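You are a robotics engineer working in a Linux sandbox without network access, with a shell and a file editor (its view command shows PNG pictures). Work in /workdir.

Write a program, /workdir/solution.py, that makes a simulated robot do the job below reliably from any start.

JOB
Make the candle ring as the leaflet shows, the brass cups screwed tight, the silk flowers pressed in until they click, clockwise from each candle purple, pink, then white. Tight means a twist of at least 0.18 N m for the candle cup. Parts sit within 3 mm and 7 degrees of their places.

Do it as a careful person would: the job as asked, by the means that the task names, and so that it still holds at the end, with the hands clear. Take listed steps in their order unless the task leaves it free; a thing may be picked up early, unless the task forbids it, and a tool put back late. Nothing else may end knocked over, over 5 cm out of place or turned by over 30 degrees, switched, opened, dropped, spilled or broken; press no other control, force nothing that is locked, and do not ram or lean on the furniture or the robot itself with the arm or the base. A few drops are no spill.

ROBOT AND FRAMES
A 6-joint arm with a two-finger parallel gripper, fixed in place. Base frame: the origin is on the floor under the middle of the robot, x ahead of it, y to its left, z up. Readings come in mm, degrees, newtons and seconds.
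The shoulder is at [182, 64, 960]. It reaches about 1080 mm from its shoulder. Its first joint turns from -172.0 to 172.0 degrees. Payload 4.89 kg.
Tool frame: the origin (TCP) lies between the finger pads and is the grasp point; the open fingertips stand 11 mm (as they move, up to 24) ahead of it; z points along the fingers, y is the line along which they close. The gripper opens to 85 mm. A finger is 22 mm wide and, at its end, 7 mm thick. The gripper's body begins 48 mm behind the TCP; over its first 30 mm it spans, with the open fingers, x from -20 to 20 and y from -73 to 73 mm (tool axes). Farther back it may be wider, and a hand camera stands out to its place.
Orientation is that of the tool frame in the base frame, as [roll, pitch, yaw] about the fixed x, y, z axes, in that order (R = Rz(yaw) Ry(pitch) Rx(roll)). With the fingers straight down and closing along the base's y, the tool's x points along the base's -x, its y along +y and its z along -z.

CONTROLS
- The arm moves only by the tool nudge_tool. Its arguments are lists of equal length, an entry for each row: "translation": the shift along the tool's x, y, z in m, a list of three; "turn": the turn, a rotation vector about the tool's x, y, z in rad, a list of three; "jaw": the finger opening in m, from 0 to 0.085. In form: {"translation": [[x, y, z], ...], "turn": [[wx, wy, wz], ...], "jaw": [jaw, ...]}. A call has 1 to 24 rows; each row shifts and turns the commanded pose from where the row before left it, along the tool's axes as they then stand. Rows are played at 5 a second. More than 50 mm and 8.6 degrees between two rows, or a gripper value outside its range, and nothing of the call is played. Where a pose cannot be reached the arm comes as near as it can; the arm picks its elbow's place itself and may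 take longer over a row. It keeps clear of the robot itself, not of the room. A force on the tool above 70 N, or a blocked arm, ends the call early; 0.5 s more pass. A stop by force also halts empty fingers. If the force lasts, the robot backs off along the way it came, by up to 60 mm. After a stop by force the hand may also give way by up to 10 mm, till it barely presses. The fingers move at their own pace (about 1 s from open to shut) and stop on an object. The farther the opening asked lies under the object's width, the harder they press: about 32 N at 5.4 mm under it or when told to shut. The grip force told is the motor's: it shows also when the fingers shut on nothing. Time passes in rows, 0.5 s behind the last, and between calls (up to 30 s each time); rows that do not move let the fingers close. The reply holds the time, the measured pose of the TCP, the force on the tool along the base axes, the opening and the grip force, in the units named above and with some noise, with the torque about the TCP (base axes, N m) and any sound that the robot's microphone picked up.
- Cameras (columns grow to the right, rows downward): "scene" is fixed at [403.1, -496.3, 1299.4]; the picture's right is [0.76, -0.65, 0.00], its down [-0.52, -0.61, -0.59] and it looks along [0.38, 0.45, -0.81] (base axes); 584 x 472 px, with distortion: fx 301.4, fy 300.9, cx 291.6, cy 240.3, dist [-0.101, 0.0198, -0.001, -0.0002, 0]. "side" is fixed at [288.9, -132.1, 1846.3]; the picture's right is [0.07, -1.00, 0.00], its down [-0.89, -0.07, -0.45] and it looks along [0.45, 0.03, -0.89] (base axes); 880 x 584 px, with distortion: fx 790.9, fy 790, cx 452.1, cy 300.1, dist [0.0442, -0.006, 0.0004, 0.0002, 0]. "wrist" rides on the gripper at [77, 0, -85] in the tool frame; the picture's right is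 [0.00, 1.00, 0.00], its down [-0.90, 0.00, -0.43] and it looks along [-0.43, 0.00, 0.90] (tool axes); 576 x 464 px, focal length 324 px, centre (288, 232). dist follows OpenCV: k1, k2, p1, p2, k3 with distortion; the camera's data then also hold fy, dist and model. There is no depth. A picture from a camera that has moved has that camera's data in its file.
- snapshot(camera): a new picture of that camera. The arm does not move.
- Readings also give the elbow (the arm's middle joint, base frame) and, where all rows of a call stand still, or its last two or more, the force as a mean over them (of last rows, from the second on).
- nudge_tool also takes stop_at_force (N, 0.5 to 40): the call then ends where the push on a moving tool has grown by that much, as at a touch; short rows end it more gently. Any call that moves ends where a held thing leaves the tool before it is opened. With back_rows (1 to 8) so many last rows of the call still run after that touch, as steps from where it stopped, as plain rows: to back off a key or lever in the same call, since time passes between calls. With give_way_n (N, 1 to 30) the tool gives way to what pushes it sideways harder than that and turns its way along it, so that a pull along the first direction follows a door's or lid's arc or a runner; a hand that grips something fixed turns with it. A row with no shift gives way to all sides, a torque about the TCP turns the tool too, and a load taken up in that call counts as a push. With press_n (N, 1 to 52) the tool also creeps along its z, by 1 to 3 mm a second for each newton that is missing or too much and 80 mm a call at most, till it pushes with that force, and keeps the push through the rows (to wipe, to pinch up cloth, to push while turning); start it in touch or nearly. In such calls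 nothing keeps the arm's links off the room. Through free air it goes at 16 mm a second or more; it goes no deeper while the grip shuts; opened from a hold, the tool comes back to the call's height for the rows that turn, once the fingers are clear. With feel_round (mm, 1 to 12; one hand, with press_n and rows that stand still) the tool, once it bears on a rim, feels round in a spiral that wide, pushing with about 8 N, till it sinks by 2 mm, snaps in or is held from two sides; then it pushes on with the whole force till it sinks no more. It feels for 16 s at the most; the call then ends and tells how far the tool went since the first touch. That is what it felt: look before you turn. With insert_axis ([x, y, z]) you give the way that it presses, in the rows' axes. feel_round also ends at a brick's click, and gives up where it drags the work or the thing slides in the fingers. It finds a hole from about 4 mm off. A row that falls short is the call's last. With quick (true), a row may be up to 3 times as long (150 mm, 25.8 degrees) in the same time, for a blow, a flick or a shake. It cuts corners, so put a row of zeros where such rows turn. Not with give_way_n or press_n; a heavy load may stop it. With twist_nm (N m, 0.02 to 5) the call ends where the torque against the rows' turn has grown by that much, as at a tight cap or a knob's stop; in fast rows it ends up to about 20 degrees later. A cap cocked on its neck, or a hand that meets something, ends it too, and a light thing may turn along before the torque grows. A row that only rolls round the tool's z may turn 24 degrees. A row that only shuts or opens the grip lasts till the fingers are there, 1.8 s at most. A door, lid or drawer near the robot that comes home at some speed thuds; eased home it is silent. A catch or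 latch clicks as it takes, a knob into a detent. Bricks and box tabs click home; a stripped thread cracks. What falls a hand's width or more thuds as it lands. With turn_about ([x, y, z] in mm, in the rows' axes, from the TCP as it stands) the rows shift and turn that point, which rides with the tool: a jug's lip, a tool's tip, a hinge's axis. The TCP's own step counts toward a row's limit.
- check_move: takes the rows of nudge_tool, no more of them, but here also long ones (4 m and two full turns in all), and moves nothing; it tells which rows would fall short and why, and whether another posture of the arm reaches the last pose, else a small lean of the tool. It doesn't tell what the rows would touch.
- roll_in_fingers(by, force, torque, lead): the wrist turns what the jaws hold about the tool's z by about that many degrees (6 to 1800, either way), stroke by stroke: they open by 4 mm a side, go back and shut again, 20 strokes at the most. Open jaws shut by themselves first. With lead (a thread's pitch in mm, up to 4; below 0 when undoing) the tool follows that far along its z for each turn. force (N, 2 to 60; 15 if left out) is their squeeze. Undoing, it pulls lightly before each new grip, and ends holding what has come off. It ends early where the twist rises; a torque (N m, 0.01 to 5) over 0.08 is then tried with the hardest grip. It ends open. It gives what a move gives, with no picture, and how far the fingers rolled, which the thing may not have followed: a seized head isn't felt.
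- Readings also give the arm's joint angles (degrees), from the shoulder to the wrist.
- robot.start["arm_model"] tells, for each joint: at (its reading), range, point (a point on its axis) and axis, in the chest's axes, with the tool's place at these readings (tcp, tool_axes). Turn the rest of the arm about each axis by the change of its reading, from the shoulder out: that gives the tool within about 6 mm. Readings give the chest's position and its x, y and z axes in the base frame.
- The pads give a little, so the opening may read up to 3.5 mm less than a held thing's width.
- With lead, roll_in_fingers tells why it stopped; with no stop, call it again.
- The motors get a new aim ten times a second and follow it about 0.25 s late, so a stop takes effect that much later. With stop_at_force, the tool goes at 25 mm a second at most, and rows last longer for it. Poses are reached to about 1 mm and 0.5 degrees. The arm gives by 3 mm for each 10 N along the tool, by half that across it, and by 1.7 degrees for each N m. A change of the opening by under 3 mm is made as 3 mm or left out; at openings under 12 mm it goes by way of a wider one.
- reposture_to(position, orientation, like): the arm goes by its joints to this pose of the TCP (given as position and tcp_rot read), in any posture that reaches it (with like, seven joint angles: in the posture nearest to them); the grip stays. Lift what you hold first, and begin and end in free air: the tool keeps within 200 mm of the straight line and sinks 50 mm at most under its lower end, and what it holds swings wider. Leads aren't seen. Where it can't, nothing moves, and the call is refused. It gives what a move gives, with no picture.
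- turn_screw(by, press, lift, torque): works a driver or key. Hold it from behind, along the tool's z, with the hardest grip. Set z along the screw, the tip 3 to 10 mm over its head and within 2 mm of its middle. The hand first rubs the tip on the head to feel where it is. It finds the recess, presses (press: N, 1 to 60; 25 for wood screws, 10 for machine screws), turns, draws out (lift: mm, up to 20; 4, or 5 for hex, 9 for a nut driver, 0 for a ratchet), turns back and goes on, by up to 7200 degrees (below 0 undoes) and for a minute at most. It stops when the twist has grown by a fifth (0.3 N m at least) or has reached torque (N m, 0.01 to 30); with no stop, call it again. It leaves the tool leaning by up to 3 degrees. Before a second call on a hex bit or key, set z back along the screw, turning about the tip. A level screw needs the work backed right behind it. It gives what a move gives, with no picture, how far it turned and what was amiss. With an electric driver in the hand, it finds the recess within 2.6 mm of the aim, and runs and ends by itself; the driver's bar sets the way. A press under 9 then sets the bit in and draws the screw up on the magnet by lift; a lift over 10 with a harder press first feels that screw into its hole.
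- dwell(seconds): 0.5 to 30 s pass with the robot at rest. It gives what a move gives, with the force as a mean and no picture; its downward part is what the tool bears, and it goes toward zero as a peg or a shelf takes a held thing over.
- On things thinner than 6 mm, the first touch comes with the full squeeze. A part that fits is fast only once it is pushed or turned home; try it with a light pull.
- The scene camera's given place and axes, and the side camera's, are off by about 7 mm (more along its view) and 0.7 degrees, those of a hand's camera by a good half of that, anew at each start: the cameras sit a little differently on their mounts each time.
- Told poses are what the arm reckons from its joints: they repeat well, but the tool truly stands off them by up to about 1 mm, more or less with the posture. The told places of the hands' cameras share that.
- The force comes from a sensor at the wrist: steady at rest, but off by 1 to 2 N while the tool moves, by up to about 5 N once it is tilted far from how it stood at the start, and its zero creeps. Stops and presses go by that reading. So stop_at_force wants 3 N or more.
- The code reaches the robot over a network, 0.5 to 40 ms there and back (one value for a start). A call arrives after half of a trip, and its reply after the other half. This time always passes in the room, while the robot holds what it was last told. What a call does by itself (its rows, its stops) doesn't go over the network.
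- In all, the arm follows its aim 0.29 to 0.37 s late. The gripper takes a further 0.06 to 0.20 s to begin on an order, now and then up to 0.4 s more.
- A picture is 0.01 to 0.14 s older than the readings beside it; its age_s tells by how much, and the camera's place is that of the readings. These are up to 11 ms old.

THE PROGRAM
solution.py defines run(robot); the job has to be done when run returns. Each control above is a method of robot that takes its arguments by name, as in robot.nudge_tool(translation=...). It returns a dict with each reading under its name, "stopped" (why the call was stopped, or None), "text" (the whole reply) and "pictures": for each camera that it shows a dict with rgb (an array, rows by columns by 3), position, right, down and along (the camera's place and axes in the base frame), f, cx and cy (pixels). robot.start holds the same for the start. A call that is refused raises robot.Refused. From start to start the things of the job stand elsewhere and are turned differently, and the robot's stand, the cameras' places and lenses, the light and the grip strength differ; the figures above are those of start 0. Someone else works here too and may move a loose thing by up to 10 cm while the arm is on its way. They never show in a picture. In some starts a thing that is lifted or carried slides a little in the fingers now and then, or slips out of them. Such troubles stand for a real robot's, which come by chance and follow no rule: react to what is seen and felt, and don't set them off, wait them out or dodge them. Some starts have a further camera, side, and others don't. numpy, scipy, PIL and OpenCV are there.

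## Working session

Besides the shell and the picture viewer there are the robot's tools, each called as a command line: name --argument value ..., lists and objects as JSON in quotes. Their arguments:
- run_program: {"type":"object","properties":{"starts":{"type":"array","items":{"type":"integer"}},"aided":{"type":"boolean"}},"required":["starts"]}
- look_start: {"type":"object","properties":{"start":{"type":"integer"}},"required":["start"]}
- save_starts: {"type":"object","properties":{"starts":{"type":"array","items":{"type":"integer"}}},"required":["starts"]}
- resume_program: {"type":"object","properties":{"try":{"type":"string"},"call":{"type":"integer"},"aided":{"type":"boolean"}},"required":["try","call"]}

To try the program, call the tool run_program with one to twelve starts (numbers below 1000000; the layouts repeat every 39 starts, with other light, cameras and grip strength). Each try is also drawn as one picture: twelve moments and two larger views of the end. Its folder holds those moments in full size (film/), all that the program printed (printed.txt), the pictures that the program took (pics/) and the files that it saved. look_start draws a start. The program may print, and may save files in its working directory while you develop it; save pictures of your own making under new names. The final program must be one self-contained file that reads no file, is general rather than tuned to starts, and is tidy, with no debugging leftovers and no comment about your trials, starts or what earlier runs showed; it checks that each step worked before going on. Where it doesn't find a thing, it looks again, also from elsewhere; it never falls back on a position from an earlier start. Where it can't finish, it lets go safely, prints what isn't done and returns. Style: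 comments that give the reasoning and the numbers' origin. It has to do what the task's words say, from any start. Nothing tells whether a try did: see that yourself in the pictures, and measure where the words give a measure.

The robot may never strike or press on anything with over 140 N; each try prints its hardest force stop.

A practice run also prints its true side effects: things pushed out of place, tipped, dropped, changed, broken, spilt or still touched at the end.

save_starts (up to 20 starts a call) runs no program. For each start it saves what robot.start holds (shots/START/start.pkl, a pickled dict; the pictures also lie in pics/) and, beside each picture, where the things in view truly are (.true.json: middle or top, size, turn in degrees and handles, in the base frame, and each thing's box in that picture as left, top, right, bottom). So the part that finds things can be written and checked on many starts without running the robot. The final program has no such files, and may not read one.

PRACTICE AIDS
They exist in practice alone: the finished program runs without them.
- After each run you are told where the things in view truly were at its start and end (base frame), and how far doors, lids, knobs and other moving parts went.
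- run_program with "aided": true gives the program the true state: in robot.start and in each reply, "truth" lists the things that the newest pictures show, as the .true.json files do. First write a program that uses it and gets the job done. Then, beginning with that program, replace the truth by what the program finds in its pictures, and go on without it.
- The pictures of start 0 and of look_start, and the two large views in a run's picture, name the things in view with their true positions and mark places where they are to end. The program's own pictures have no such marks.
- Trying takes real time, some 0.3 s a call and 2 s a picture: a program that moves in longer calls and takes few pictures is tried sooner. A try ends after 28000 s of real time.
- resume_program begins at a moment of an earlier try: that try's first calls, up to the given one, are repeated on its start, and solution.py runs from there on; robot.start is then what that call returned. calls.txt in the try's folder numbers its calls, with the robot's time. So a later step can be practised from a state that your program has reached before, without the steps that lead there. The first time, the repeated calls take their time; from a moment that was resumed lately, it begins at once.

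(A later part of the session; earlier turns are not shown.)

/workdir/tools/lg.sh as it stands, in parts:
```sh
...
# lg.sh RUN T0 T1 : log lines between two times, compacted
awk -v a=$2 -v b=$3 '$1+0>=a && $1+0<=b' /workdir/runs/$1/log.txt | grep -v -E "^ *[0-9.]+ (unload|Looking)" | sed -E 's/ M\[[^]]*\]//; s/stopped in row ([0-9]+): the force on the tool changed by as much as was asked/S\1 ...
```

run_program --starts '[1046,1047,1045,1048,1014,1024,1015,1016,1017,1018,1019,1020]' --aided true

```text
start 1046: the program ran to its end; ended at 2893 s after 1299 calls; force stops 0; side effects: none; picture: runs/024_start1046/film.png
truly, at the start (base frame, mm): moss ring middle [654.0, -100.0, 761.0], turned -90.0 degrees; leaf collar middle [550.0, 111.0, 746.0], turned -93.0 degrees; dinner candle middle [693.0, 290.0, 811.0], turned -90.0 degrees; leaf collar middle [505.0, 218.0, 746.0], turned -99.0 degrees; dinner candle middle [693.0, 210.0, 811.0], turned -90.0 degrees; leaf collar middle [600.0, 403.0, 746.0], turned -85.0 degrees; dinner candle middle [693.0, 130.0, 811.0], turned -90.0 degrees; candle cup middle [796.0, 206.0, 754.0], turned -96.0 degrees; candle cup middle [607.0, 215.0, 754.0], turned -61.0 degrees; candle cup middle [490.0, 292.0, 754.0], turned 174.0 degrees; silk chrysanthemum middle [518.0, -307.0, 767.0], turned -90.0 degrees; silk chrysanthemum middle [837.0, -353.0, 761.0], turned 11.0 degrees; silk chrysanthemum middle [780.0, -617.0, 761.0], turned -117.0 degrees; silk rose middle [471.0, -424.0, 771.0], turned -98.0 degrees; silk rose middle [606.0, -511.0, 771.0], turned 71.0 degrees; silk rose middle [682.0, -308.0, 777.0], turned -90.0 degrees
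truly, at the end (base frame, mm): moss ring middle [654.0, -99.0, 761.0], turned -90.0 degrees; leaf collar middle [550.0, 111.0, 746.0], turned -93.0 degrees; dinner candle middle [693.0, 290.0, 811.0], turned -90.0 degrees; leaf collar middle [505.0, 218.0, 746.0], turned -99.0 degrees; dinner candle middle [693.0, 210.0, 811.0], turned -90.0 degrees; leaf collar middle [600.0, 403.0, 746.0], turned -85.0 degrees; dinner candle middle [693.0, 130.0, 811.0], turned -90.0 degrees; candle cup middle [796.0, 206.0, 754.0], turned -96.0 degrees; candle cup middle [607.0, 215.0, 754.0], turned -61.0 degrees; candle cup middle [490.0, 292.0, 754.0], turned 174.0 degrees; silk chrysanthemum middle [554.0, -157.0, 785.0], turned -113.0 degrees; silk chrysanthemum middle [590.0, -570.0, 760.0], turned -142.0 degrees; silk chrysanthemum middle [752.0, -158.0, 785.0], turned 115.0 degrees; silk rose middle [712.0, -199.0, 795.0], turned -62.0 degrees; silk rose middle [710.0, 1.0, 795.0], turned 19.0 degrees; silk rose middle [538.0, -101.0, 795.0], turned -124.0 degrees
Looking again: a move was cut short: forced drop.
Looking again: the fingers did not close on the purple.
Looking again: the fingers did not close on the purple.
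Looking again: a move was cut short: forced drop.
Looking again: the purple could not be turned for its place.
Looking again: the purple could not be turned for its place.
Looking again: the purple could not be turned for its place.
Looking again: a move was cut short: stopped in row 5: the held thing left the tool; the commanded pose is now the measured one.
Looking again: the purple could not be turned for its place.
Looking again: the purple could not be turned for its place.
Looking again: the fingers did not close on the purple.
Stopped: a step failed 10 times.
Not fitted: purple at place 9, white at place 3, white at place 7, white at place 11, candle at place 0, candle at place 4, candle at place 8

start 1047: the program ran to its end; ended at 3130 s after 1413 calls; force stops 0; side effects: none; picture: runs/024_start1047/film.png
truly, at the start (base frame, mm): moss ring middle [604.0, 0.0, 761.0], turned -90.0 degrees; leaf collar middle [480.0, 225.0, 746.0], turned -116.0 degrees; dinner candle middle [655.0, 391.0, 811.0], turned -94.0 degrees; leaf collar middle [484.0, 341.0, 746.0], turned -89.0 degrees; dinner candle middle [649.0, 311.0, 811.0], turned -94.0 degrees; leaf collar middle [491.0, 447.0, 746.0], turned 31.0 degrees; dinner candle middle [644.0, 231.0, 811.0], turned -94.0 degrees; candle cup middle [576.0, 343.0, 754.0], turned 112.0 degrees; candle cup middle [738.0, 379.0, 754.0], turned 123.0 degrees; candle cup middle [795.0, 212.0, 754.0], turned -116.0 degrees; silk chrysanthemum middle [457.0, -219.0, 767.0], turned -89.0 degrees; silk chrysanthemum middle [540.0, -300.0, 767.0], turned -89.0 degrees; silk chrysanthemum middle [815.0, -359.0, 761.0], turned -157.0 degrees; silk rose middle [458.0, -303.0, 777.0], turned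 -89.0 degrees; silk rose middle [456.0, -463.0, 771.0], turned -83.0 degrees; silk rose middle [717.0, -313.0, 771.0], turned -61.0 degrees
truly, at the end (base frame, mm): moss ring middle [604.0, 0.0, 761.0], turned -90.0 degrees; leaf collar middle [480.0, 225.0, 746.0], turned -116.0 degrees; dinner candle middle [655.0, 391.0, 811.0], turned -94.0 degrees; leaf collar middle [484.0, 341.0, 746.0], turned -89.0 degrees; dinner candle middle [649.0, 311.0, 811.0], turned -94.0 degrees; leaf collar middle [491.0, 447.0, 746.0], turned 31.0 degrees; dinner candle middle [644.0, 231.0, 811.0], turned -94.0 degrees; candle cup middle [576.0, 343.0, 754.0], turned 112.0 degrees; candle cup middle [738.0, 379.0, 754.0], turned 123.0 degrees; candle cup middle [795.0, 212.0, 754.0], turned -116.0 degrees; silk chrysanthemum middle [502.0, -58.0, 785.0], turned 63.0 degrees; silk chrysanthemum middle [724.0, -367.0, 760.0], turned 48.0 degrees; silk chrysanthemum middle [702.0, -58.0, 785.0], turned 95.0 degrees; silk rose middle [661.0, -98.0, 795.0], turned 2.0 degrees; silk rose middle [488.0, -1.0, 795.0], turned -136.0 degrees; silk rose middle [659.0, 100.0, 795.0], turned 110.0 degrees
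Looking again: a move was cut short: forced drop.
Looking again: no room to set the purple down.
Looking again: a move was cut short: forced drop.
Looking again: the purple is not where it was.
Looking again: the purple could not be turned for its place.
Looking again: the purple is not in the fingers as meant.
Looking again: the purple is not in the fingers as meant.
Looking again: the purple could not be turned for its place.
Looking again: the purple could not be turned for its place.
Looking again: the purple could not be turned for its place.
Looking again: the purple could not be turned for its place.
Looking again: the purple could not be turned for its place.
Stopped: a step failed 10 times.
Not fitted: purple at place 9, white at place 3, white at place 7, white at place 11, candle at place 0, candle at place 4, candle at place 8

start 1045: the program ran to its end; ended at 1455 s after 766 calls; force stops 0; side effects: none; picture: runs/024_start1045/film.png
truly, at the start (base frame, mm): moss ring middle [610.0, -2.0, 761.0], turned -89.0 degrees; leaf collar middle [465.0, 207.0, 746.0], turned -94.0 degrees; dinner candle middle [643.0, 390.0, 811.0], turned -90.0 degrees; leaf collar middle [553.0, 321.0, 746.0], turned 20.0 degrees; dinner candle middle [643.0, 310.0, 811.0], turned -90.0 degrees; leaf collar middle [577.0, 507.0, 746.0], turned -53.0 degrees; dinner candle middle [643.0, 230.0, 811.0], turned -90.0 degrees; candle cup middle [709.0, 264.0, 754.0], turned -71.0 degrees; candle cup middle [730.0, 422.0, 754.0], turned -115.0 degrees; candle cup middle [574.0, 195.0, 754.0], turned 4.0 degrees; silk chrysanthemum middle [472.0, -222.0, 767.0], turned -90.0 degrees; silk chrysanthemum middle [554.0, -304.0, 767.0], turned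 -90.0 degrees; silk chrysanthemum middle [437.0, -501.0, 761.0], turned 167.0 degrees; silk rose middle [430.0, -310.0, 771.0], turned -175.0 degrees; silk rose middle [570.0, -481.0, 771.0], turned 3.0 degrees; silk rose middle [636.0, -224.0, 777.0], turned -90.0 degrees
truly, at the end (base frame, mm): moss ring middle [609.0, -3.0, 761.0], turned -89.0 degrees; leaf collar middle [465.0, 207.0, 746.0], turned -94.0 degrees; dinner candle middle [643.0, 390.0, 811.0], turned -90.0 degrees; leaf collar middle [553.0, 321.0, 746.0], turned 20.0 degrees; dinner candle middle [643.0, 310.0, 811.0], turned -90.0 degrees; leaf collar middle [577.0, 507.0, 746.0], turned -53.0 degrees; dinner candle middle [643.0, 230.0, 811.0], turned -90.0 degrees; candle cup middle [709.0, 264.0, 754.0], turned -71.0 degrees; candle cup middle [730.0, 422.0, 754.0], turned -115.0 degrees; candle cup middle [574.0, 195.0, 754.0], turned 4.0 degrees; silk chrysanthemum middle [507.0, -62.0, 785.0], turned 53.0 degrees; silk chrysanthemum middle [607.0, 112.0, 785.0], turned -80.0 degrees; silk chrysanthemum middle [707.0, -61.0, 785.0], turned 71.0 degrees; silk rose middle [666.0, -104.0, 795.0], turned -114.0 degrees; silk rose middle [663.0, 97.0, 795.0], turned 85.0 degrees; silk rose middle [494.0, -5.0, 795.0], turned -44.0 degrees
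Looking again: a move was cut short: forced drop.
Looking again: the arm did not get to its pose.
Looking again: a move was cut short: forced drop.
Looking again: the white is not in the fingers as meant.
Looking again: a move was cut short: forced drop.
The candle test is over

start 1048: the program ran to its end; ended at 674 s after 386 calls; force stops 0; side effects: none; picture: runs/024_start1048/film.png
truly, at the start (base frame, mm): moss ring middle [705.0, -106.0, 761.0], turned -90.0 degrees; leaf collar middle [613.0, 100.0, 746.0], turned -89.0 degrees; dinner candle middle [732.0, 304.0, 811.0], turned -89.0 degrees; leaf collar middle [554.0, 240.0, 746.0], turned 84.0 degrees; dinner candle middle [734.0, 224.0, 811.0], turned -89.0 degrees; leaf collar middle [608.0, 347.0, 746.0], turned 88.0 degrees; dinner candle middle [735.0, 144.0, 811.0], turned -89.0 degrees; candle cup middle [665.0, 202.0, 754.0], turned -117.0 degrees; candle cup middle [818.0, 129.0, 754.0], turned 14.0 degrees; candle cup middle [838.0, 233.0, 754.0], turned 136.0 degrees; silk chrysanthemum middle [610.0, -611.0, 761.0], turned 83.0 degrees; silk chrysanthemum middle [822.0, -482.0, 761.0], turned 58.0 degrees; silk chrysanthemum middle [724.0, -476.0, 767.0], turned -89.0 degrees; silk rose middle [559.0, -398.0, 777.0], turned -89.0 degrees; silk rose middle [562.0, -530.0, 771.0], turned 28.0 degrees; silk rose middle [810.0, -351.0, 771.0], turned 117.0 degrees
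truly, at the end (base frame, mm): moss ring middle [704.0, -105.0, 761.0], turned -90.0 degrees; leaf collar middle [613.0, 100.0, 746.0], turned -89.0 degrees; dinner candle middle [732.0, 304.0, 811.0], turned -89.0 degrees; leaf collar middle [554.0, 240.0, 746.0], turned 84.0 degrees; dinner candle middle [734.0, 224.0, 811.0], turned -89.0 degrees; leaf collar middle [608.0, 347.0, 746.0], turned 88.0 degrees; dinner candle middle [735.0, 144.0, 811.0], turned -89.0 degrees; candle cup middle [665.0, 202.0, 754.0], turned -117.0 degrees; candle cup middle [818.0, 129.0, 754.0], turned 14.0 degrees; candle cup middle [838.0, 233.0, 754.0], turned 136.0 degrees; silk chrysanthemum middle [802.0, -164.0, 785.0], turned 135.0 degrees; silk chrysanthemum middle [603.0, -163.0, 785.0], turned -64.0 degrees; silk chrysanthemum middle [703.0, 9.0, 785.0], turned -153.0 degrees; silk rose middle [760.0, -7.0, 795.0], turned -97.0 degrees; silk rose middle [761.0, -204.0, 795.0], turned 14.0 degrees; silk rose middle [586.0, -107.0, 795.0], turned 161.0 degrees
Looking again: a move was cut short: forced drop.
Looking again: a move was cut short: forced drop.
The candle test is over

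start 1014: the program ran to its end; ended at 861 s after 471 calls; force stops 0; side effects: none; picture: runs/024_start1014/film.png
truly, at the start (base frame, mm): moss ring middle [755.0, -55.0, 761.0], turned 87.0 degrees; leaf collar middle [616.0, 171.0, 746.0], turned 169.0 degrees; dinner candle middle [793.0, 340.0, 811.0], turned -90.0 degrees; leaf collar middle [884.0, 347.0, 746.0], turned -77.0 degrees; dinner candle middle [793.0, 260.0, 811.0], turned -90.0 degrees; leaf collar middle [652.0, 323.0, 746.0], turned 60.0 degrees; dinner candle middle [793.0, 180.0, 811.0], turned -90.0 degrees; candle cup middle [990.0, 226.0, 754.0], turned -76.0 degrees; candle cup middle [963.0, 295.0, 754.0], turned -157.0 degrees; candle cup middle [707.0, 212.0, 754.0], turned 4.0 degrees; silk chrysanthemum middle [622.0, -272.0, 767.0], turned -90.0 degrees; silk chrysanthemum middle [704.0, -354.0, 767.0], turned -90.0 degrees; silk chrysanthemum middle [786.0, -436.0, 767.0], turned -90.0 degrees; silk rose middle [585.0, -402.0, 771.0], turned -72.0 degrees; silk rose middle [773.0, -541.0, 771.0], turned -58.0 degrees; silk rose middle [914.0, -323.0, 771.0], turned 151.0 degrees
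truly, at the end (base frame, mm): moss ring middle [753.0, -56.0, 761.0], turned 87.0 degrees; leaf collar middle [616.0, 171.0, 746.0], turned 169.0 degrees; dinner candle middle [793.0, 340.0, 811.0], turned -90.0 degrees; leaf collar middle [884.0, 347.0, 746.0], turned -77.0 degrees; dinner candle middle [793.0, 260.0, 811.0], turned -90.0 degrees; leaf collar middle [652.0, 323.0, 746.0], turned 60.0 degrees; dinner candle middle [793.0, 180.0, 811.0], turned -90.0 degrees; candle cup middle [990.0, 226.0, 754.0], turned -76.0 degrees; candle cup middle [963.0, 295.0, 754.0], turned -157.0 degrees; candle cup middle [707.0, 212.0, 754.0], turned 4.0 degrees; silk chrysanthemum middle [858.0, -2.0, 785.0], turned -103.0 degrees; silk chrysanthemum middle [750.0, -171.0, 785.0], turned -157.0 degrees; silk chrysanthemum middle [657.0, 7.0, 785.0], turned 46.0 degrees; silk rose middle [870.0, -60.0, 795.0], turned 8.0 degrees; silk rose middle [693.0, -153.0, 795.0], turned -76.0 degrees; silk rose middle [702.0, 48.0, 795.0], turned 34.0 degrees
Looking again: a move was cut short: forced drop.
Looking again: a move was cut short: forced drop.
The candle test is over

start 1024: the program ran to its end; ended at 1077 s after 510 calls; force stops 0; side effects: none; picture: runs/024_start1024/film.png
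truly, at the start (base frame, mm): moss ring middle [704.0, -100.0, 761.0], turned -90.0 degrees; leaf collar middle [602.0, 134.0, 746.0], turned -86.0 degrees; dinner candle middle [724.0, 316.0, 811.0], turned -82.0 degrees; leaf collar middle [625.0, 241.0, 746.0], turned -41.0 degrees; dinner candle middle [736.0, 237.0, 811.0], turned -82.0 degrees; leaf collar middle [630.0, 394.0, 746.0], turned -72.0 degrees; dinner candle middle [747.0, 158.0, 811.0], turned -82.0 degrees; candle cup middle [804.0, 387.0, 754.0], turned -40.0 degrees; candle cup middle [858.0, 237.0, 754.0], turned 129.0 degrees; candle cup middle [523.0, 347.0, 754.0], turned 162.0 degrees; silk chrysanthemum middle [533.0, -314.0, 761.0], turned -44.0 degrees; silk chrysanthemum middle [654.0, -395.0, 767.0], turned -90.0 degrees; silk chrysanthemum middle [870.0, -309.0, 761.0], turned 96.0 degrees; silk rose middle [782.0, -563.0, 771.0], turned 81.0 degrees; silk rose middle [665.0, -578.0, 771.0], turned -101.0 degrees; silk rose middle [834.0, -435.0, 771.0], turned -25.0 degrees
truly, at the end (base frame, mm): moss ring middle [705.0, -100.0, 761.0], turned -90.0 degrees; leaf collar middle [602.0, 134.0, 746.0], turned -86.0 degrees; dinner candle middle [724.0, 316.0, 811.0], turned -82.0 degrees; leaf collar middle [625.0, 241.0, 746.0], turned -41.0 degrees; dinner candle middle [736.0, 237.0, 811.0], turned -82.0 degrees; leaf collar middle [630.0, 394.0, 746.0], turned -72.0 degrees; dinner candle middle [747.0, 158.0, 811.0], turned -82.0 degrees; candle cup middle [804.0, 387.0, 754.0], turned -40.0 degrees; candle cup middle [858.0, 237.0, 754.0], turned 129.0 degrees; candle cup middle [523.0, 347.0, 754.0], turned 162.0 degrees; silk chrysanthemum middle [665.0, -106.0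, 754.0], turned 152.0 degrees; silk chrysanthemum middle [603.0, -158.0, 785.0], turned 57.0 degrees; silk chrysanthemum middle [804.0, -156.0, 785.0], turned -100.0 degrees; silk rose middle [761.0, 0.0, 795.0], turned -48.0 degrees; silk rose middle [588.0, -99.0, 795.0], turned 39.0 degrees; silk rose middle [761.0, -198.0, 795.0], turned 34.0 degrees
Looking again: a move was cut short: forced drop.
Looking again: a move was cut short: forced drop.
Looking again: a move was cut short: forced drop.
Looking again: no room to take the purple.
Looking again: no room to take the purple.
Looking again: no room to take the purple.
Looking again: no room to take the purple.
Looking again: no room to take the purple.
Looking again: no room to take the purple.
Looking again: no room to take the purple.
Looking again: no room to take the purple.
Looking again: no room to take the purple.
Looking again: no room to take the purple.
Stopped: a step failed 10 times.
Not fitted: purple at place 9, white at place 3, white at place 7, white at place 11, candle at place 0, candle at place 4, candle at place 8

start 1015: the program ran to its end; ended at 1084 s after 464 calls; force stops 0; side effects: none; picture: runs/024_start1015/film.png
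truly, at the start (base frame, mm): moss ring middle [736.0, -116.0, 761.0], turned -91.0 degrees; leaf collar middle [607.0, 103.0, 746.0], turned -90.0 degrees; dinner candle middle [796.0, 277.0, 811.0], turned -86.0 degrees; leaf collar middle [697.0, 274.0, 746.0], turned -70.0 degrees; dinner candle middle [801.0, 198.0, 811.0], turned -86.0 degrees; leaf collar middle [724.0, 390.0, 746.0], turned -5.0 degrees; dinner candle middle [806.0, 118.0, 811.0], turned -86.0 degrees; candle cup middle [899.0, 116.0, 754.0], turned 124.0 degrees; candle cup middle [884.0, 286.0, 754.0], turned -170.0 degrees; candle cup middle [726.0, 184.0, 754.0], turned 151.0 degrees; silk chrysanthemum middle [622.0, -322.0, 767.0], turned -90.0 degrees; silk chrysanthemum middle [942.0, -406.0, 761.0], turned -98.0 degrees; silk chrysanthemum middle [929.0, -535.0, 761.0], turned -164.0 degrees; silk rose middle [622.0, -406.0, 777.0], turned -90.0 degrees; silk rose middle [607.0, -597.0, 771.0], turned 30.0 degrees; silk rose middle [851.0, -369.0, 771.0], turned 60.0 degrees
truly, at the end (base frame, mm): moss ring middle [734.0, -117.0, 761.0], turned -92.0 degrees; leaf collar middle [607.0, 103.0, 746.0], turned -90.0 degrees; dinner candle middle [796.0, 277.0, 811.0], turned -86.0 degrees; leaf collar middle [697.0, 274.0, 746.0], turned -70.0 degrees; dinner candle middle [801.0, 198.0, 811.0], turned -86.0 degrees; leaf collar middle [724.0, 390.0, 746.0], turned -5.0 degrees; dinner candle middle [806.0, 118.0, 811.0], turned -86.0 degrees; candle cup middle [899.0, 116.0, 754.0], turned 124.0 degrees; candle cup middle [884.0, 286.0, 754.0], turned -170.0 degrees; candle cup middle [726.0, 184.0, 754.0], turned 151.0 degrees; silk chrysanthemum middle [622.0, -322.0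, 767.0], turned -90.0 degrees; silk chrysanthemum middle [942.0, -406.0, 761.0], turned -98.0 degrees; silk chrysanthemum middle [929.0, -535.0, 761.0], turned -164.0 degrees; silk rose middle [787.0, -218.0, 795.0], turned 21.0 degrees; silk rose middle [618.0, -112.0, 795.0], turned 24.0 degrees; silk rose middle [841.0, -380.0, 755.0], turned 8.0 degrees
Looking again: a move was cut short: forced drop.
Looking again: the pink is not where it was.
Looking again: the pink is not where it was.
Looking again: the pink is not where it was.
Looking again: the pink is not where it was.
Looking again: the pink is not where it was.
Looking again: the pink is not where it was.
Looking again: the pink is not where it was.
Looking again: the pink is not where it was.
Looking again: the pink is not where it was.
Stopped: a step failed 10 times.
Not fitted: pink at place 10, purple at place 1, purple at place 5, purple at place 9, white at place 3, white at place 7, white at place 11, candle at place 0, candle at place 4, candle at place 8

start 1016: the program ran to its end; ended at 797 s after 453 calls; force stops 0; side effects: none; picture: runs/024_start1016/film.png
truly, at the start (base frame, mm): moss ring middle [594.0, -99.0, 761.0], turned -89.0 degrees; leaf collar middle [581.0, 403.0, 746.0], turned -173.0 degrees; dinner candle middle [633.0, 282.0, 811.0], turned -88.0 degrees; leaf collar middle [725.0, 206.0, 746.0], turned -3.0 degrees; dinner candle middle [636.0, 202.0, 811.0], turned -88.0 degrees; leaf collar middle [489.0, 248.0, 746.0], turned -2.0 degrees; dinner candle middle [639.0, 122.0, 811.0], turned -88.0 degrees; candle cup middle [693.0, 415.0, 754.0], turned -99.0 degrees; candle cup middle [529.0, 175.0, 754.0], turned -3.0 degrees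; candle cup middle [493.0, 346.0, 754.0], turned -28.0 degrees; silk chrysanthemum middle [458.0, -322.0, 767.0], turned -88.0 degrees; silk chrysanthemum middle [469.0, -603.0, 761.0], turned 39.0 degrees; silk chrysanthemum middle [580.0, -611.0, 761.0], turned -103.0 degrees; silk rose middle [461.0, -405.0, 777.0], turned -88.0 degrees; silk rose middle [694.0, -565.0, 771.0], turned -119.0 degrees; silk rose middle [750.0, -374.0, 771.0], turned 125.0 degrees
truly, at the end (base frame, mm): moss ring middle [593.0, -98.0, 761.0], turned -89.0 degrees; leaf collar middle [581.0, 403.0, 746.0], turned -173.0 degrees; dinner candle middle [633.0, 282.0, 811.0], turned -88.0 degrees; leaf collar middle [725.0, 206.0, 746.0], turned -3.0 degrees; dinner candle middle [636.0, 202.0, 811.0], turned -88.0 degrees; leaf collar middle [489.0, 248.0, 746.0], turned -2.0 degrees; dinner candle middle [639.0, 122.0, 811.0], turned -88.0 degrees; candle cup middle [693.0, 415.0, 754.0], turned -99.0 degrees; candle cup middle [529.0, 175.0, 754.0], turned -3.0 degrees; candle cup middle [493.0, 346.0, 754.0], turned -28.0 degrees; silk chrysanthemum middle [589.0, 18.0, 785.0], turned -19.0 degrees; silk chrysanthemum middle [693.0, -153.0, 785.0], turned -79.0 degrees; silk chrysanthemum middle [493.0, -158.0, 785.0], turned 128.0 degrees; silk rose middle [646.0, 2.0, 795.0], turned 148.0 degrees; silk rose middle [478.0, -100.0, 795.0], turned -53.0 degrees; silk rose middle [650.0, -196.0, 795.0], turned 102.0 degrees
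Looking again: a move was cut short: forced drop.
Looking again: a move was cut short: forced drop.
The candle test is over

start 1017: the program ran to its end; ended at 521 s after 293 calls; force stops 0; side effects: none; picture: runs/024_start1017/film.png
truly, at the start (base frame, mm): moss ring middle [768.0, -6.0, 761.0], turned -88.0 degrees; leaf collar middle [611.0, 208.0, 746.0], turned -93.0 degrees; dinner candle middle [792.0, 371.0, 811.0], turned -92.0 degrees; leaf collar middle [898.0, 286.0, 746.0], turned 56.0 degrees; dinner candle middle [789.0, 291.0, 811.0], turned -92.0 degrees; leaf collar middle [618.0, 384.0, 746.0], turned 1.0 degrees; dinner candle middle [787.0, 211.0, 811.0], turned -92.0 degrees; candle cup middle [702.0, 196.0, 754.0], turned -156.0 degrees; candle cup middle [599.0, 516.0, 754.0], turned 179.0 degrees; candle cup middle [680.0, 309.0, 754.0], turned -151.0 degrees; silk chrysanthemum middle [622.0, -222.0, 767.0], turned -90.0 degrees; silk chrysanthemum middle [692.0, -519.0, 761.0], turned 116.0 degrees; silk chrysanthemum middle [907.0, -379.0, 761.0], turned -172.0 degrees; silk rose middle [622.0, -306.0, 777.0], turned -90.0 degrees; silk rose middle [594.0, -469.0, 771.0], turned -64.0 degrees; silk rose middle [865.0, -265.0, 771.0], turned 106.0 degrees
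truly, at the end (base frame, mm): moss ring middle [765.0, -6.0, 761.0], turned -87.0 degrees; leaf collar middle [611.0, 208.0, 746.0], turned -93.0 degrees; dinner candle middle [792.0, 371.0, 811.0], turned -92.0 degrees; leaf collar middle [898.0, 286.0, 746.0], turned 56.0 degrees; dinner candle middle [789.0, 291.0, 811.0], turned -92.0 degrees; leaf collar middle [618.0, 384.0, 746.0], turned 1.0 degrees; dinner candle middle [787.0, 211.0, 811.0], turned -92.0 degrees; candle cup middle [702.0, 196.0, 754.0], turned -156.0 degrees; candle cup middle [599.0, 516.0, 754.0], turned 179.0 degrees; candle cup middle [680.0, 309.0, 754.0], turned -151.0 degrees; silk chrysanthemum middle [759.0, 109.0, 785.0], turned -53.0 degrees; silk chrysanthemum middle [867.0, -60.0, 785.0], turned 173.0 degrees; silk chrysanthemum middle [666.0, -69.0, 785.0], turned 60.0 degrees; silk rose middle [826.0, -104.0, 795.0], turned -131.0 degrees; silk rose middle [651.0, -11.0, 795.0], turned -35.0 degrees; silk rose middle [817.0, 94.0, 795.0], turned -130.0 degrees
The candle test is over

start 1018: the program ran to its end; ended at 3716 s after 1676 calls; force stops 0; side effects: none; picture: runs/024_start1018/film.png
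truly, at the start (base frame, mm): moss ring middle [722.0, -57.0, 761.0], turned -90.0 degrees; leaf collar middle [573.0, 166.0, 746.0], turned -93.0 degrees; dinner candle middle [738.0, 331.0, 811.0], turned -92.0 degrees; leaf collar middle [610.0, 269.0, 746.0], turned -86.0 degrees; dinner candle middle [735.0, 251.0, 811.0], turned -92.0 degrees; leaf collar middle [613.0, 451.0, 746.0], turned 152.0 degrees; dinner candle middle [732.0, 171.0, 811.0], turned -92.0 degrees; candle cup middle [860.0, 142.0, 754.0], turned 79.0 degrees; candle cup middle [568.0, 353.0, 754.0], turned -177.0 degrees; candle cup middle [943.0, 185.0, 754.0], turned -60.0 degrees; silk chrysanthemum middle [550.0, -265.0, 767.0], turned -92.0 degrees; silk chrysanthemum middle [629.0, -350.0, 767.0], turned -92.0 degrees; silk chrysanthemum middle [640.0, -508.0, 761.0], turned -94.0 degrees; silk rose middle [547.0, -348.0, 777.0], turned -92.0 degrees; silk rose middle [551.0, -561.0, 771.0], turned -91.0 degrees; silk rose middle [714.0, -272.0, 777.0], turned -92.0 degrees
truly, at the end (base frame, mm): moss ring middle [721.0, -56.0, 761.0], turned -89.0 degrees; leaf collar middle [573.0, 166.0, 746.0], turned -93.0 degrees; dinner candle middle [738.0, 331.0, 811.0], turned -92.0 degrees; leaf collar middle [610.0, 269.0, 746.0], turned -86.0 degrees; dinner candle middle [735.0, 251.0, 811.0], turned -92.0 degrees; leaf collar middle [613.0, 451.0, 746.0], turned 152.0 degrees; dinner candle middle [732.0, 171.0, 811.0], turned -92.0 degrees; candle cup middle [860.0, 142.0, 754.0], turned 79.0 degrees; candle cup middle [568.0, 353.0, 754.0], turned -177.0 degrees; candle cup middle [943.0, 185.0, 754.0], turned -60.0 degrees; silk chrysanthemum middle [821.0, -113.0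, 785.0], turned -146.0 degrees; silk chrysanthemum middle [620.0, -116.0, 785.0], turned 77.0 degrees; silk chrysanthemum middle [603.0, -540.0, 760.0], turned 54.0 degrees; silk rose middle [780.0, -157.0, 795.0], turned -103.0 degrees; silk rose middle [606.0, -59.0, 795.0], turned -108.0 degrees; silk rose middle [778.0, 43.0, 795.0], turned -71.0 degrees
Looking again: a move was cut short: forced drop.
Looking again: the pink is not where it was.
Looking again: a move was cut short: forced drop.
Looking again: a move was cut short: forced drop.
Looking again: a move was cut short: forced drop.
Looking again: a move was cut short: forced drop.
Looking again: the purple could not be turned for its place.
Looking again: the purple could not be turned for its place.
Looking again: a move was cut short: stopped in row 4: the held thing left the tool; the commanded pose is now the measured one.
Looking again: the purple could not be turned for its place.
Looking again: the purple could not be turned for its place.
Looking again: the purple could not be turned for its place.
Looking again: the purple is not in the fingers as meant.
Looking again: the purple could not be turned for its place.
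Looking again: the purple could not be turned for its place.
Stopped: a step failed 10 times.
Not fitted: purple at place 9, white at place 3, white at place 7, white at place 11, candle at place 0, candle at place 4, candle at place 8

start 1019: the program ran to its end; ended at 832 s after 384 calls; force stops 0; side effects: none; picture: runs/024_start1019/film.png
truly, at the start (base frame, mm): moss ring middle [657.0, -110.0, 761.0], turned -91.0 degrees; leaf collar middle [598.0, 117.0, 746.0], turned -84.0 degrees; dinner candle middle [684.0, 298.0, 811.0], turned -90.0 degrees; leaf collar middle [505.0, 286.0, 746.0], turned -23.0 degrees; dinner candle middle [684.0, 218.0, 811.0], turned -90.0 degrees; leaf collar middle [561.0, 420.0, 746.0], turned -50.0 degrees; dinner candle middle [684.0, 138.0, 811.0], turned -90.0 degrees; candle cup middle [881.0, 228.0, 754.0], turned 134.0 degrees; candle cup middle [597.0, 207.0, 754.0], turned -154.0 degrees; candle cup middle [685.0, 405.0, 754.0], turned 94.0 degrees; silk chrysanthemum middle [521.0, -323.0, 767.0], turned -90.0 degrees; silk chrysanthemum middle [530.0, -600.0, 761.0], turned 179.0 degrees; silk chrysanthemum middle [685.0, -487.0, 767.0], turned -90.0 degrees; silk rose middle [522.0, -406.0, 777.0], turned -90.0 degrees; silk rose middle [604.0, -488.0, 777.0], turned -90.0 degrees; silk rose middle [686.0, -324.0, 777.0], turned -90.0 degrees
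truly, at the end (base frame, mm): moss ring middle [656.0, -110.0, 761.0], turned -90.0 degrees; leaf collar middle [598.0, 117.0, 746.0], turned -84.0 degrees; dinner candle middle [684.0, 298.0, 811.0], turned -90.0 degrees; leaf collar middle [505.0, 286.0, 746.0], turned -23.0 degrees; dinner candle middle [684.0, 218.0, 811.0], turned -90.0 degrees; leaf collar middle [561.0, 420.0, 746.0], turned -50.0 degrees; dinner candle middle [684.0, 138.0, 811.0], turned -90.0 degrees; candle cup middle [881.0, 228.0, 754.0], turned 134.0 degrees; candle cup middle [597.0, 207.0, 754.0], turned -154.0 degrees; candle cup middle [685.0, 405.0, 754.0], turned 94.0 degrees; silk chrysanthemum middle [755.0, -168.0, 785.0], turned -151.0 degrees; silk chrysanthemum middle [689.0, -235.0, 782.0], turned -18.0 degrees; silk chrysanthemum middle [590.0, -176.0, 776.0], turned 160.0 degrees; silk rose middle [712.0, -211.0, 795.0], turned -120.0 degrees; silk rose middle [714.0, -10.0, 795.0], turned -23.0 degrees; silk rose middle [541.0, -109.0, 795.0], turned -32.0 degrees
Looking again: a move was cut short: forced drop.
Looking again: a move was cut short: forced drop.
Looking again: no room to take the purple.
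Looking again: no room to take the purple.
Looking again: no room to take the purple.
Looking again: no room to take the purple.
Looking again: no room to take the purple.
Looking again: no room to take the purple.
Looking again: no room to take the purple.
Looking again: no room to take the purple.
Looking again: no room to take the purple.
Stopped: a step failed 10 times.
Not fitted: purple at place 5, purple at place 9, white at place 3, white at place 7, white at place 11, candle at place 0, candle at place 4, candle at place 8

start 1020: the program ran to its end; ended at 1429 s after 655 calls; force stops 0; side effects: none; picture: runs/024_start1020/film.png
truly, at the start (base frame, mm): moss ring middle [659.0, -102.0, 761.0], turned -91.0 degrees; leaf collar middle [544.0, 103.0, 746.0], turned -94.0 degrees; dinner candle middle [692.0, 292.0, 811.0], turned -89.0 degrees; leaf collar middle [521.0, 240.0, 746.0], turned -91.0 degrees; dinner candle middle [692.0, 212.0, 811.0], turned -89.0 degrees; leaf collar middle [609.0, 391.0, 746.0], turned 145.0 degrees; dinner candle middle [693.0, 132.0, 811.0], turned -89.0 degrees; candle cup middle [812.0, 245.0, 754.0], turned 79.0 degrees; candle cup middle [620.0, 106.0, 754.0], turned -118.0 degrees; candle cup middle [622.0, 212.0, 754.0], turned -114.0 degrees; silk chrysanthemum middle [522.0, -322.0, 767.0], turned -90.0 degrees; silk chrysanthemum middle [782.0, -350.0, 761.0], turned 97.0 degrees; silk chrysanthemum middle [686.0, -486.0, 767.0], turned -90.0 degrees; silk rose middle [522.0, -406.0, 777.0], turned -90.0 degrees; silk rose middle [789.0, -526.0, 771.0], turned 84.0 degrees; silk rose middle [840.0, -433.0, 771.0], turned 94.0 degrees
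truly, at the end (base frame, mm): moss ring middle [660.0, -100.0, 761.0], turned -89.0 degrees; leaf collar middle [544.0, 103.0, 746.0], turned -94.0 degrees; dinner candle middle [692.0, 292.0, 811.0], turned -89.0 degrees; leaf collar middle [521.0, 240.0, 746.0], turned -91.0 degrees; dinner candle middle [692.0, 212.0, 811.0], turned -89.0 degrees; leaf collar middle [609.0, 391.0, 746.0], turned 145.0 degrees; dinner candle middle [693.0, 132.0, 811.0], turned -89.0 degrees; candle cup middle [812.0, 245.0, 754.0], turned 79.0 degrees; candle cup middle [620.0, 106.0, 754.0], turned -118.0 degrees; candle cup middle [622.0, 212.0, 754.0], turned -114.0 degrees; silk chrysanthemum middle [759.0, -157.0, 785.0], turned -161.0 degrees; silk chrysanthemum middle [560.0, -158.0, 785.0], turned -91.0 degrees; silk chrysanthemum middle [780.0, 165.0, 760.0], turned 104.0 degrees; silk rose middle [718.0, -199.0, 795.0], turned -27.0 degrees; silk rose middle [714.0, 1.0, 795.0], turned 84.0 degrees; silk rose middle [543.0, -100.0, 795.0], turned 73.0 degrees
Looking again: a move was cut short: forced drop.
Looking again: a move was cut short: forced drop.
Looking again: a move was cut short: forced drop.
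Looking again: no room to take the purple.
Looking again: no room to take the purple.
Looking again: no room to take the purple.
Looking again: no room to take the purple.
Looking again: the purple could not be turned for its place.
Looking again: no room to take the purple.
Looking again: no room to take the purple.
Looking again: no room to take the purple.
Looking again: no room to take the purple.
Stopped: a step failed 10 times.
Not fitted: purple at place 9, white at place 3, white at place 7, white at place 11, candle at place 0, candle at place 4, candle at place 8
```

```bash
cd /workdir; f(){ grep -E "DROPPED|inspect|regrasp|Looking|pick|put_down|insert|recentre" runs/024_start$1/log.txt | awk -v a=$2 -v b=$3 '$1+0>=a && $1+0<=b' | sed -E 's/inspect \(<[^>]*>\)/inspect/; s/regrasp \(<[^>]*> <[^>]*> +\)/regrasp/; s/pick \(<[^>]*>/pick/; s/put_down \(<[^>]*>\)/put/; s/recentre \(<[^>]*>/rec/; s/-> None//; s/held.*//' | cut -c1-130 | tr -s ' '; }; for s in 1046 1047 1018 1020; do echo "== $s"; t=$(grep "DROPPED purple" runs/024_start$s/log.txt | tail -1 | awk '{print $1}'); f $s $t 99999 | grep -v " rec " | head -26; done
```

```text
== 1046
 812.0 DROPPED purple at [ 584. -569.8 819.8]
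 813.7 ! put a move was cut short: forced drop
 813.7 Looking again: a move was cut short: forced drop.
 853.2 inspect -> <purple [ 591.6 -572.6 779.7] t172.8 y146> V98 
 853.2 regrasp (<purple [ 591.6 -572.6 779.7] t172.8 y146> <purple [651.6 15.1 763.4] t0.0 y0> ([ 592.38 -569.93 739.4 ] [ 652.
 891.1 pick <G sl144 w13>) w12.0 
 903.4 put -> <purple [ 577.7 -569.5 781.8] t150.1 y-0> 
 912.5 inspect -> <purple [ 589.7 -573.4 779.6] t172.9 y50> V101 
 912.5 regrasp (<purple [ 589.7 -573.4 779.6] t172.9 y50> <purple [651.6 15.1 763.4] t0.0 y0> ([ 592.38 -569.93 739.4 ] [ 652.3
 943.9 pick <G sl150 w13>) w12.4 
 954.8 put -> <purple [ 578.8 -570.2 782.1] t149.9 y0> 
 963.1 inspect -> <purple [ 589.4 -567.5 781.9] t175.0 y-17> V104 
 963.1 regrasp (<purple [ 589.4 -567.5 781.9] t175.0 y-17> <purple [651.6 15.1 763.4] t0.0 y0> ([ 592.38 -569.93 739.4 ] [ 652.
 998.0 pick <G sl150 w13>) w12.0 
1007.9 put -> <purple [ 578.6 -569.8 785.1] t149.7 y0> 
1016.2 inspect -> <purple [ 590.8 -569.7 781.8] t176.3 y-2> V107 
1016.2 regrasp (<purple [ 590.8 -569.7 781.8] t176.3 y-2> <purple [651.6 15.1 763.4] t0.0 y0> ([ 592.38 -569.93 739.4 ] [ 652.3
1052.9 pick <G sl150 w13>) w12.0 
1062.7 put -> <purple [ 578.9 -570.3 786. ] t150.4 y-0> 
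1071.1 inspect -> <purple [ 589.7 -569.6 781.9] t175.0 y-7> V110 
1071.1 regrasp (<purple [ 589.7 -569.6 781.9] t175.0 y-7> <purple [651.6 15.1 763.4] t0.0 y0> ([ 592.38 -569.93 739.4 ] [ 652.3
1113.0 pick <G sl-150 w13>) w12.0 
1122.8 put -> <purple [ 578.5 -569.9 785.4] t150.1 y-0> 
1130.3 inspect -> <purple [ 589.3 -570.3 779.2] t173.0 y1> V113 
1130.3 regrasp (<purple [ 589.3 -570.3 779.2] t173.0 y1> <purple [651.6 15.1 763.4] t0.0 y0> ([ 592.38 -569.93 739.4 ] [ 652.38
1169.6 pick <G sl150 w13>) w12.0 
== 1047
 570.0 DROPPED purple at [580.5 10.9 955.9]
 572.0 Looking again: a move was cut short: forced drop.
 613.6 inspect -> <purple [577.1 11.9 781.9] t158.8 y168> V76 
 613.6 regrasp (<purple [577.1 11.9 781.9] t158.8 y168> <purple [602.7 114.6 763.9] t0.0 y0> ([602.8 -5.41 739.9 ] [ 722.8 -36
 652.9 pick <G sl-150 w13>) w12.5 
 664.3 put -> <purple [ 735.4 -358.2 783. ] t150.1 y-150> 
 672.2 inspect -> <purple [ 718.6 -361.6 782.4] t175.0 y-44> V79 
 672.2 regrasp (<purple [ 718.6 -361.6 782.4] t175.0 y-44> <purple [602.7 114.6 763.9] t0.0 y0> ([ 722.8 -365.41 739.9 ] [602.8
 699.6 ! pick <G sl-144 w13>) the purple is not where it was
 699.6 Looking again: the purple is not where it was.
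 767.9 inspect -> <purple [ 718. -361.5 778.7] t170.2 y-44> V96 
 767.9 regrasp (<purple [ 718. -361.5 778.7] t170.2 y-44> <purple [603. 115.1 763.9] t0.0 y0> ([ 722.96 -364.93 739.9 ] [602.9
 804.0 pick <G sl-144 w13>) w12.5 
 815.0 put -> <purple [ 730.3 -352.2 780.8] t150.0 y-119> 
 822.0 inspect -> <purple [ 723.3 -360.5 780. ] t174.3 y-93> V99 
 822.0 regrasp (<purple [ 723.3 -360.5 780. ] t174.3 y-93> <purple [603. 115.1 763.9] t0.0 y0> ([ 722.96 -364.93 739.9 ] [602.9
 865.0 pick <G sl150 w13>) w12.5 
 875.1 put -> <purple [ 729.6 -352.9 783.2] t150.1 y-120> 
 883.2 inspect -> <purple [ 725. -362.4 782.3] t176.3 y-124> V102 
 883.2 regrasp (<purple [ 725. -362.4 782.3] t176.3 y-124> <purple [603. 115.1 763.9] t0.0 y0> ([ 722.96 -364.93 739.9 ] [602.
 919.6 pick <G sl150 w13>) w12.5 
 928.7 put -> <purple [ 730.2 -353. 786.9] t150.1 y-120> 
 936.8 inspect -> <purple [ 720.5 -363.3 782.2] t177.5 y-119> V105 
 936.8 regrasp (<purple [ 720.5 -363.3 782.2] t177.5 y-119> <purple [603. 115.1 763.9] t0.0 y0> ([ 722.96 -364.93 739.9 ] [602.
 968.5 pick <G sl150 w13>) w12.2 
 977.7 put -> <purple [ 730.2 -353.4 786.7] t150.2 y-120> 
== 1018
 827.5 DROPPED purple at [ 596.6 -542.9 866.5]
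 829.5 ! put a move was cut short: forced drop
 829.5 Looking again: a move was cut short: forced drop.
 869.8 inspect -> <purple [ 588.9 -524.1 782. ] t175.0 y56> V107 
 869.8 regrasp (<purple [ 588.9 -524.1 782. ] t175.0 y56> <purple [718.8 58.5 763.5] t0.0 y0> ([ 599.79 -541.49 739.5 ] [719.79
 905.9 pick <G sl160 w52>) w52.0 
 920.0 put -> <purple [ 586.2 -549. 782.9] t149.7 y30> 
 927.0 inspect -> <purple [ 611.5 -536.6 779.5] t174.7 y-167> V110 
 927.0 regrasp (<purple [ 611.5 -536.6 779.5] t174.7 y-167> <purple [718.8 58.5 763.5] t0.0 y0> ([ 599.79 -541.49 739.5 ] [719.
 963.0 pick <G sl150 w13>) w12.5 
 973.4 put -> <purple [ 586.7 -548.5 781.9] t149.9 y29> 
 981.8 inspect -> <purple [ 604.1 -539.3 781.8] t177.5 y-124> V113 
 981.8 regrasp (<purple [ 604.1 -539.3 781.8] t177.5 y-124> <purple [718.8 58.5 763.5] t0.0 y0> ([ 599.79 -541.49 739.5 ] [719.
1016.4 pick <G sl-160 w52>) w52.8 
1031.6 put -> <purple [ 586.6 -549.7 784.7] t149.8 y30> 
1039.2 inspect -> <purple [ 602.2 -537.8 779. ] t173.0 y-0> V116 
1039.2 regrasp (<purple [ 602.2 -537.8 779. ] t173.0 y-0> <purple [718.8 58.5 763.5] t0.0 y0> ([ 599.79 -541.49 739.5 ] [719.79
1075.9 pick <G sl-150 w13>) w12.0 
1086.2 put -> <purple [ 587.1 -549.2 782.2] t150.1 y30> 
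1093.2 inspect -> <purple [ 595.7 -545.9 779.7] t173.3 y28> V119 
1093.2 regrasp (<purple [ 595.7 -545.9 779.7] t173.3 y28> <purple [718.8 58.5 763.5] t0.0 y0> ([ 599.79 -541.49 739.5 ] [719.79
1125.8 pick <G sl150 w13>) w12.0 
1140.4 put -> <purple [ 587.1 -548.5 782.7] t150.0 y30> 
1148.9 inspect -> <purple [ 608.5 -537. 779.4] t173.3 y-142> V122 
1148.9 regrasp (<purple [ 608.5 -537. 779.4] t173.3 y-142> <purple [718.8 58.5 763.5] t0.0 y0> ([ 599.79 -541.49 739.5 ] [719.
1186.7 pick <G sl144 w13>) w12.5 
== 1020
 538.6 DROPPED purple at [797.5 91. 998. ]
 540.1 ! put a move was cut short: forced drop
 540.1 Looking again: a move was cut short: forced drop.
 579.8 inspect -> <purple [783.3 91. 780.4] t173.4 y-27> V73 
 579.8 ! regrasp (<purple [783.3 91. 780.4] t173.4 y-27> <purple [657.5 14.5 763.8] t0.0 y0> ([ 658.08 -105.54 739.8 ] [778.0
 579.8 Looking again: no room to take the purple.
 633.0 inspect -> <purple [783.1 91.5 779.8] t172.1 y-26> V82 
 633.0 ! regrasp (<purple [783.1 91.5 779.8] t172.1 y-26> <purple [657.3 14.3 763.8] t0.0 y0> ([ 658.08 -105.65 739.8 ] [778.0
 633.0 Looking again: no room to take the purple.
 685.6 inspect -> <purple [783. 89.7 782.3] t175.0 y-16> V91 
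 685.6 ! regrasp (<purple [783. 89.7 782.3] t175.0 y-16> <purple [657.4 14. 763.8] t0.0 y0> ([ 657.97 -105.95 739.8 ] [777.9
 685.6 Looking again: no room to take the purple.
 737.0 inspect -> <purple [783.3 91.2 780.3] t174.2 y-33> V100 
 737.0 ! regrasp (<purple [783.3 91.2 780.3] t174.2 y-33> <purple [657.4 14.4 763.8] t0.0 y0> ([ 658.02 -105.64 739.8 ] [778.0
 737.0 Looking again: no room to take the purple.
 789.5 inspect -> <purple [782.9 90. 782.4] t173.8 y-19> V109 
 789.5 regrasp (<purple [782.9 90. 782.4] t173.8 y-19> <purple [657.6 13.9 763.8] t0.0 y0> ([ 657.91 -106.07 739.8 ] [777.91 
 828.2 pick <G sl144 w13>) w11.9 
 840.7 put -> <purple [770.3 176.4 784.9] t150.5 y-60> 
 849.2 inspect -> <purple [783. 163.7 780. ] t173.6 y-148> V112 
 849.2 regrasp (<purple [783. 163.7 780. ] t173.6 y-148> <purple [657.6 13.9 763.8] t0.0 y0> ([ 657.91 -106.07 739.8 ] [777.91 
 882.7 pick <G sl144 w13>) w12.5 
 893.1 put -> <purple [771. 176.4 782.9] t150.0 y-60> 
 901.6 inspect -> <purple [781.7 166.3 779.7] t173.2 y-127> V115 
 901.6 regrasp (<purple [781.7 166.3 779.7] t173.2 y-127> <purple [657.6 13.9 763.8] t0.0 y0> ([ 657.91 -106.07 739.8 ] [777.91 
 933.9 pick <G sl144 w13>) w12.5 
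```

```bash
cd /workdir && cat > tools/f.sh <<'E'
#!/bin/bash
# f.sh RUN T0 T1 : the main events
grep -E "DROPPED|inspect|regrasp|Looking|pick|put_down|insert|recentre| fit \(|gauge|feel_length" runs/$1/log.txt | awk -v a=$2 -v b=$3 '$1+0>=a && $1+0<=b' | sed -E 's/inspect \(<[^>]*>\)/inspect/; s/regrasp \(.*\]\) \)/regrasp/; s/pick \(<[^>]*>/pick/; s/put_down \(<[^>]*>\)/put/; s/recentre \(<[^>]*>/rec/; s/-> None//; s/ held.*//; s/fit \(([a-z]+) \[[^]]*\]/fit/' | grep -v -E "inspect ->|! (fit_part|pick|put|inspect)" | tr -s ' '| cut -c1-${4:-150} 
E
chmod +x tools/f.sh; for s in 1024 1019 1015; do echo "== $s"; t=$(grep "DROPPED" runs/024_start$s/log.txt | tail -1 | awk '{print $1}'); tools/f.sh 024_start$s $t 99999 | head -11; done; grep -E "DROPPED" runs/024_start1019/log.txt; grep " survey" runs/024_start1019/log.txt | sed -E 's/<(candle|collar|cup)[^>]*>//g; s/holders.*//' | cut -c1-420 | head -5
```

```text
== 1024
 459.4 DROPPED purple at [ 671.1 -144.6 908.6]
 461.4 ! gauge () a move was cut short: forced drop
 461.4 Looking again: a move was cut short: forced drop.
 500.7 fit (V64 V65)) -> ([0.62 0.58] <purple [ 871.3 -308.8 739.4] t0.0 y0>) 
 504.3 rec (V66)) -> ([0.55] <purple [ 871.3 -305. 739.4] t0.0 y0>) 
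 517.4 pick <G sl30 w52>) w53.6
 520.7 gauge () -> 0.48 V67
 539.9 insert (1 0) -> True 
 552.3 fit (V69 V70)) -> ([0.79 0.82] <purple [ 653.3 -395.3 745.4] t0.0 y0>) 
 558.8 rec (V71)) -> ([0.72] <purple [ 652.3 -398.3 745.4] t0.0 y0>) 
 573.7 pick <G sl30 w52>) w50.8
== 1019
 342.6 DROPPED purple at [ 660.6 -131.7 955.7]
 344.6 ! gauge () a move was cut short: forced drop
 344.6 Looking again: a move was cut short: forced drop.
 380.9 fit (V53 V54)) -> ([0.75 0.61] <purple [ 601. -161.4 765.5] t59.0 y-129>) 
 380.9 ! regrasp no room to take the purple
 380.9 Looking again: no room to take the purple.
 433.7 fit (V62 V63)) -> ([0.56 0.72] <purple [ 601.3 -161.1 765.5] t59.0 y-129>) 
 433.7 ! regrasp no room to take the purple
 433.7 Looking again: no room to take the purple.
 485.3 fit (V71 V72)) -> ([0.75 0.6 ] <purple [ 601.2 -160.3 766.4] t60.3 y-128>) 
 485.3 ! regrasp no room to take the purple
== 1015
 237.2 DROPPED pink at [ 848. -332.1 908.9]
 239.3 ! gauge () a move was cut short: forced drop
 239.3 Looking again: a move was cut short: forced drop.
 315.7 fit (V47 V48)) -> ([0.3 0.49] <pink [ 846.2 -333.7 740.7] t60.0 y-98>) 
 315.7 regrasp -> (<G sl80 w52> <pink [ 699.7 -142.4 740.7] t60.0 y30>) [3.4s]
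 329.4 rec (V49)) -> ([0.11] <pink [ 848.2 -333.7 740.7] t60.0 y-98>) 
 329.4 Looking again: the pink is not where it was.
 407.4 fit (V64 V65)) -> ([0.31 0.48] <pink [ 848.1 -334.8 740.6] t58.0 y-101>) 
 407.4 regrasp -> (<G sl90 w52> <pink [ 699.8 -141.5 740.7] t60.0 y30>) [4.3s]
 422.4 rec (V66)) -> ([0.12] <pink [ 849.6 -332.8 740.6] t58.0 y-101>) 
 422.4 Looking again: the pink is not where it was.
 233.7 DROPPED purple at [ 657.9 -185.4  926.3]
 342.6 DROPPED purple at [ 660.6 -131.7  955.7]
  59.4 survey ((V V V V V V) ) -> True V12 0.74 0.67 0.66 0.78 0.78 0.74 0.96 0.92 0.71 0.85<pink [ 520.9 -405.4  745.9] t0.0 y0> 0.81<pink [ 685.9 -322.9  745.9] t0.0 y0> 0.81<pink [ 603.4 -487.9  745.9] t0.0 y0> 0.82<purple [ 520.9 -322.4  745.9] t0.0 y0> 0.75<purple [ 684.4 -485.9  745.9] t0.0 y0> 0.61<purple [ 530.4 -599.9  739.9] t0.0 y0> 0.71<white [ 816.1 -342.8  797.5] t142.0 y-66> 0.71<white [ 863.6 -483.3  
 260.1 survey ((V31 V32 V33 V34 V35 V36) ) -> True V37 0.76 0.75 0.73 0.76 0.75 0.74 0.96 0.94 0.80 0.78<purple [ 521.9 -322.3  745.9] t0.0 y0> 0.77<purple [ 690.2 -235.9  804.4] t175.0 y154> 0.76<purple [ 685.4 -486.3  745.9] t0.0 y0> 0.73<white [ 815.6 -343.1  797.5] t142.0 y-66> 0.71<white [ 864.5 -481.9  797.5] t142.0 y-28> 0.69<white [ 710.7 -616.9  797.5] t142.0 y-128> 
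 367.5 survey ((V46 V47 V48 V49 V50 V51) ) -> True V52 0.76 0.71 0.69 0.77 0.76 0.74 0.96 0.91 0.67 0.72<purple [ 691.1 -237.1  804.4] t175.0 y132> 0.67<purple [ 599.5 -160.6  765.5] t59.0 y-126> 0.70<white [ 816.  -342.2  797.5] t142.0 y-68> 0.69<white [ 864.  -479.7  797.5] t142.0 y-32> 0.68<white [ 708.1 -617.3  798.7] t145.0 y-128> 
 418.9 survey ((V55 V56 V57 V58 V59 V60) ) -> True V61 0.75 0.75 0.75 0.77 0.75 0.70 0.96 0.94 0.82 0.75<purple [ 690.3 -236.3  804.4] t175.0 y148> 0.66<purple [ 601.2 -161.3  765.5] t59.0 y-126> 0.75<white [ 815.8 -344.8  798.7] t145.0 y-64> 0.71<white [ 865.7 -481.2  797.5] t142.0 y-30> 0.69<white [ 711.  -618.9  797.5] t142.0 y-134> 
 470.7 survey ((V64 V65 V66 V67 V68 V69) ) -> True V70 0.77 0.71 0.68 0.80 0.78 0.75 0.97 0.92 0.68 0.67<purple [ 599.3 -160.1  765.5] t59.0 y-126> 0.62<purple [ 693.1 -234.7  804.1] t160.0 y180> 0.72<white [ 862.8 -479.3  795.8] t138.0 y-30> 0.71<white [ 815.3 -342.8  797.5] t142.0 y-62> 0.67<white [ 710.6 -617.6  797.5] t142.0 y-134> 
```

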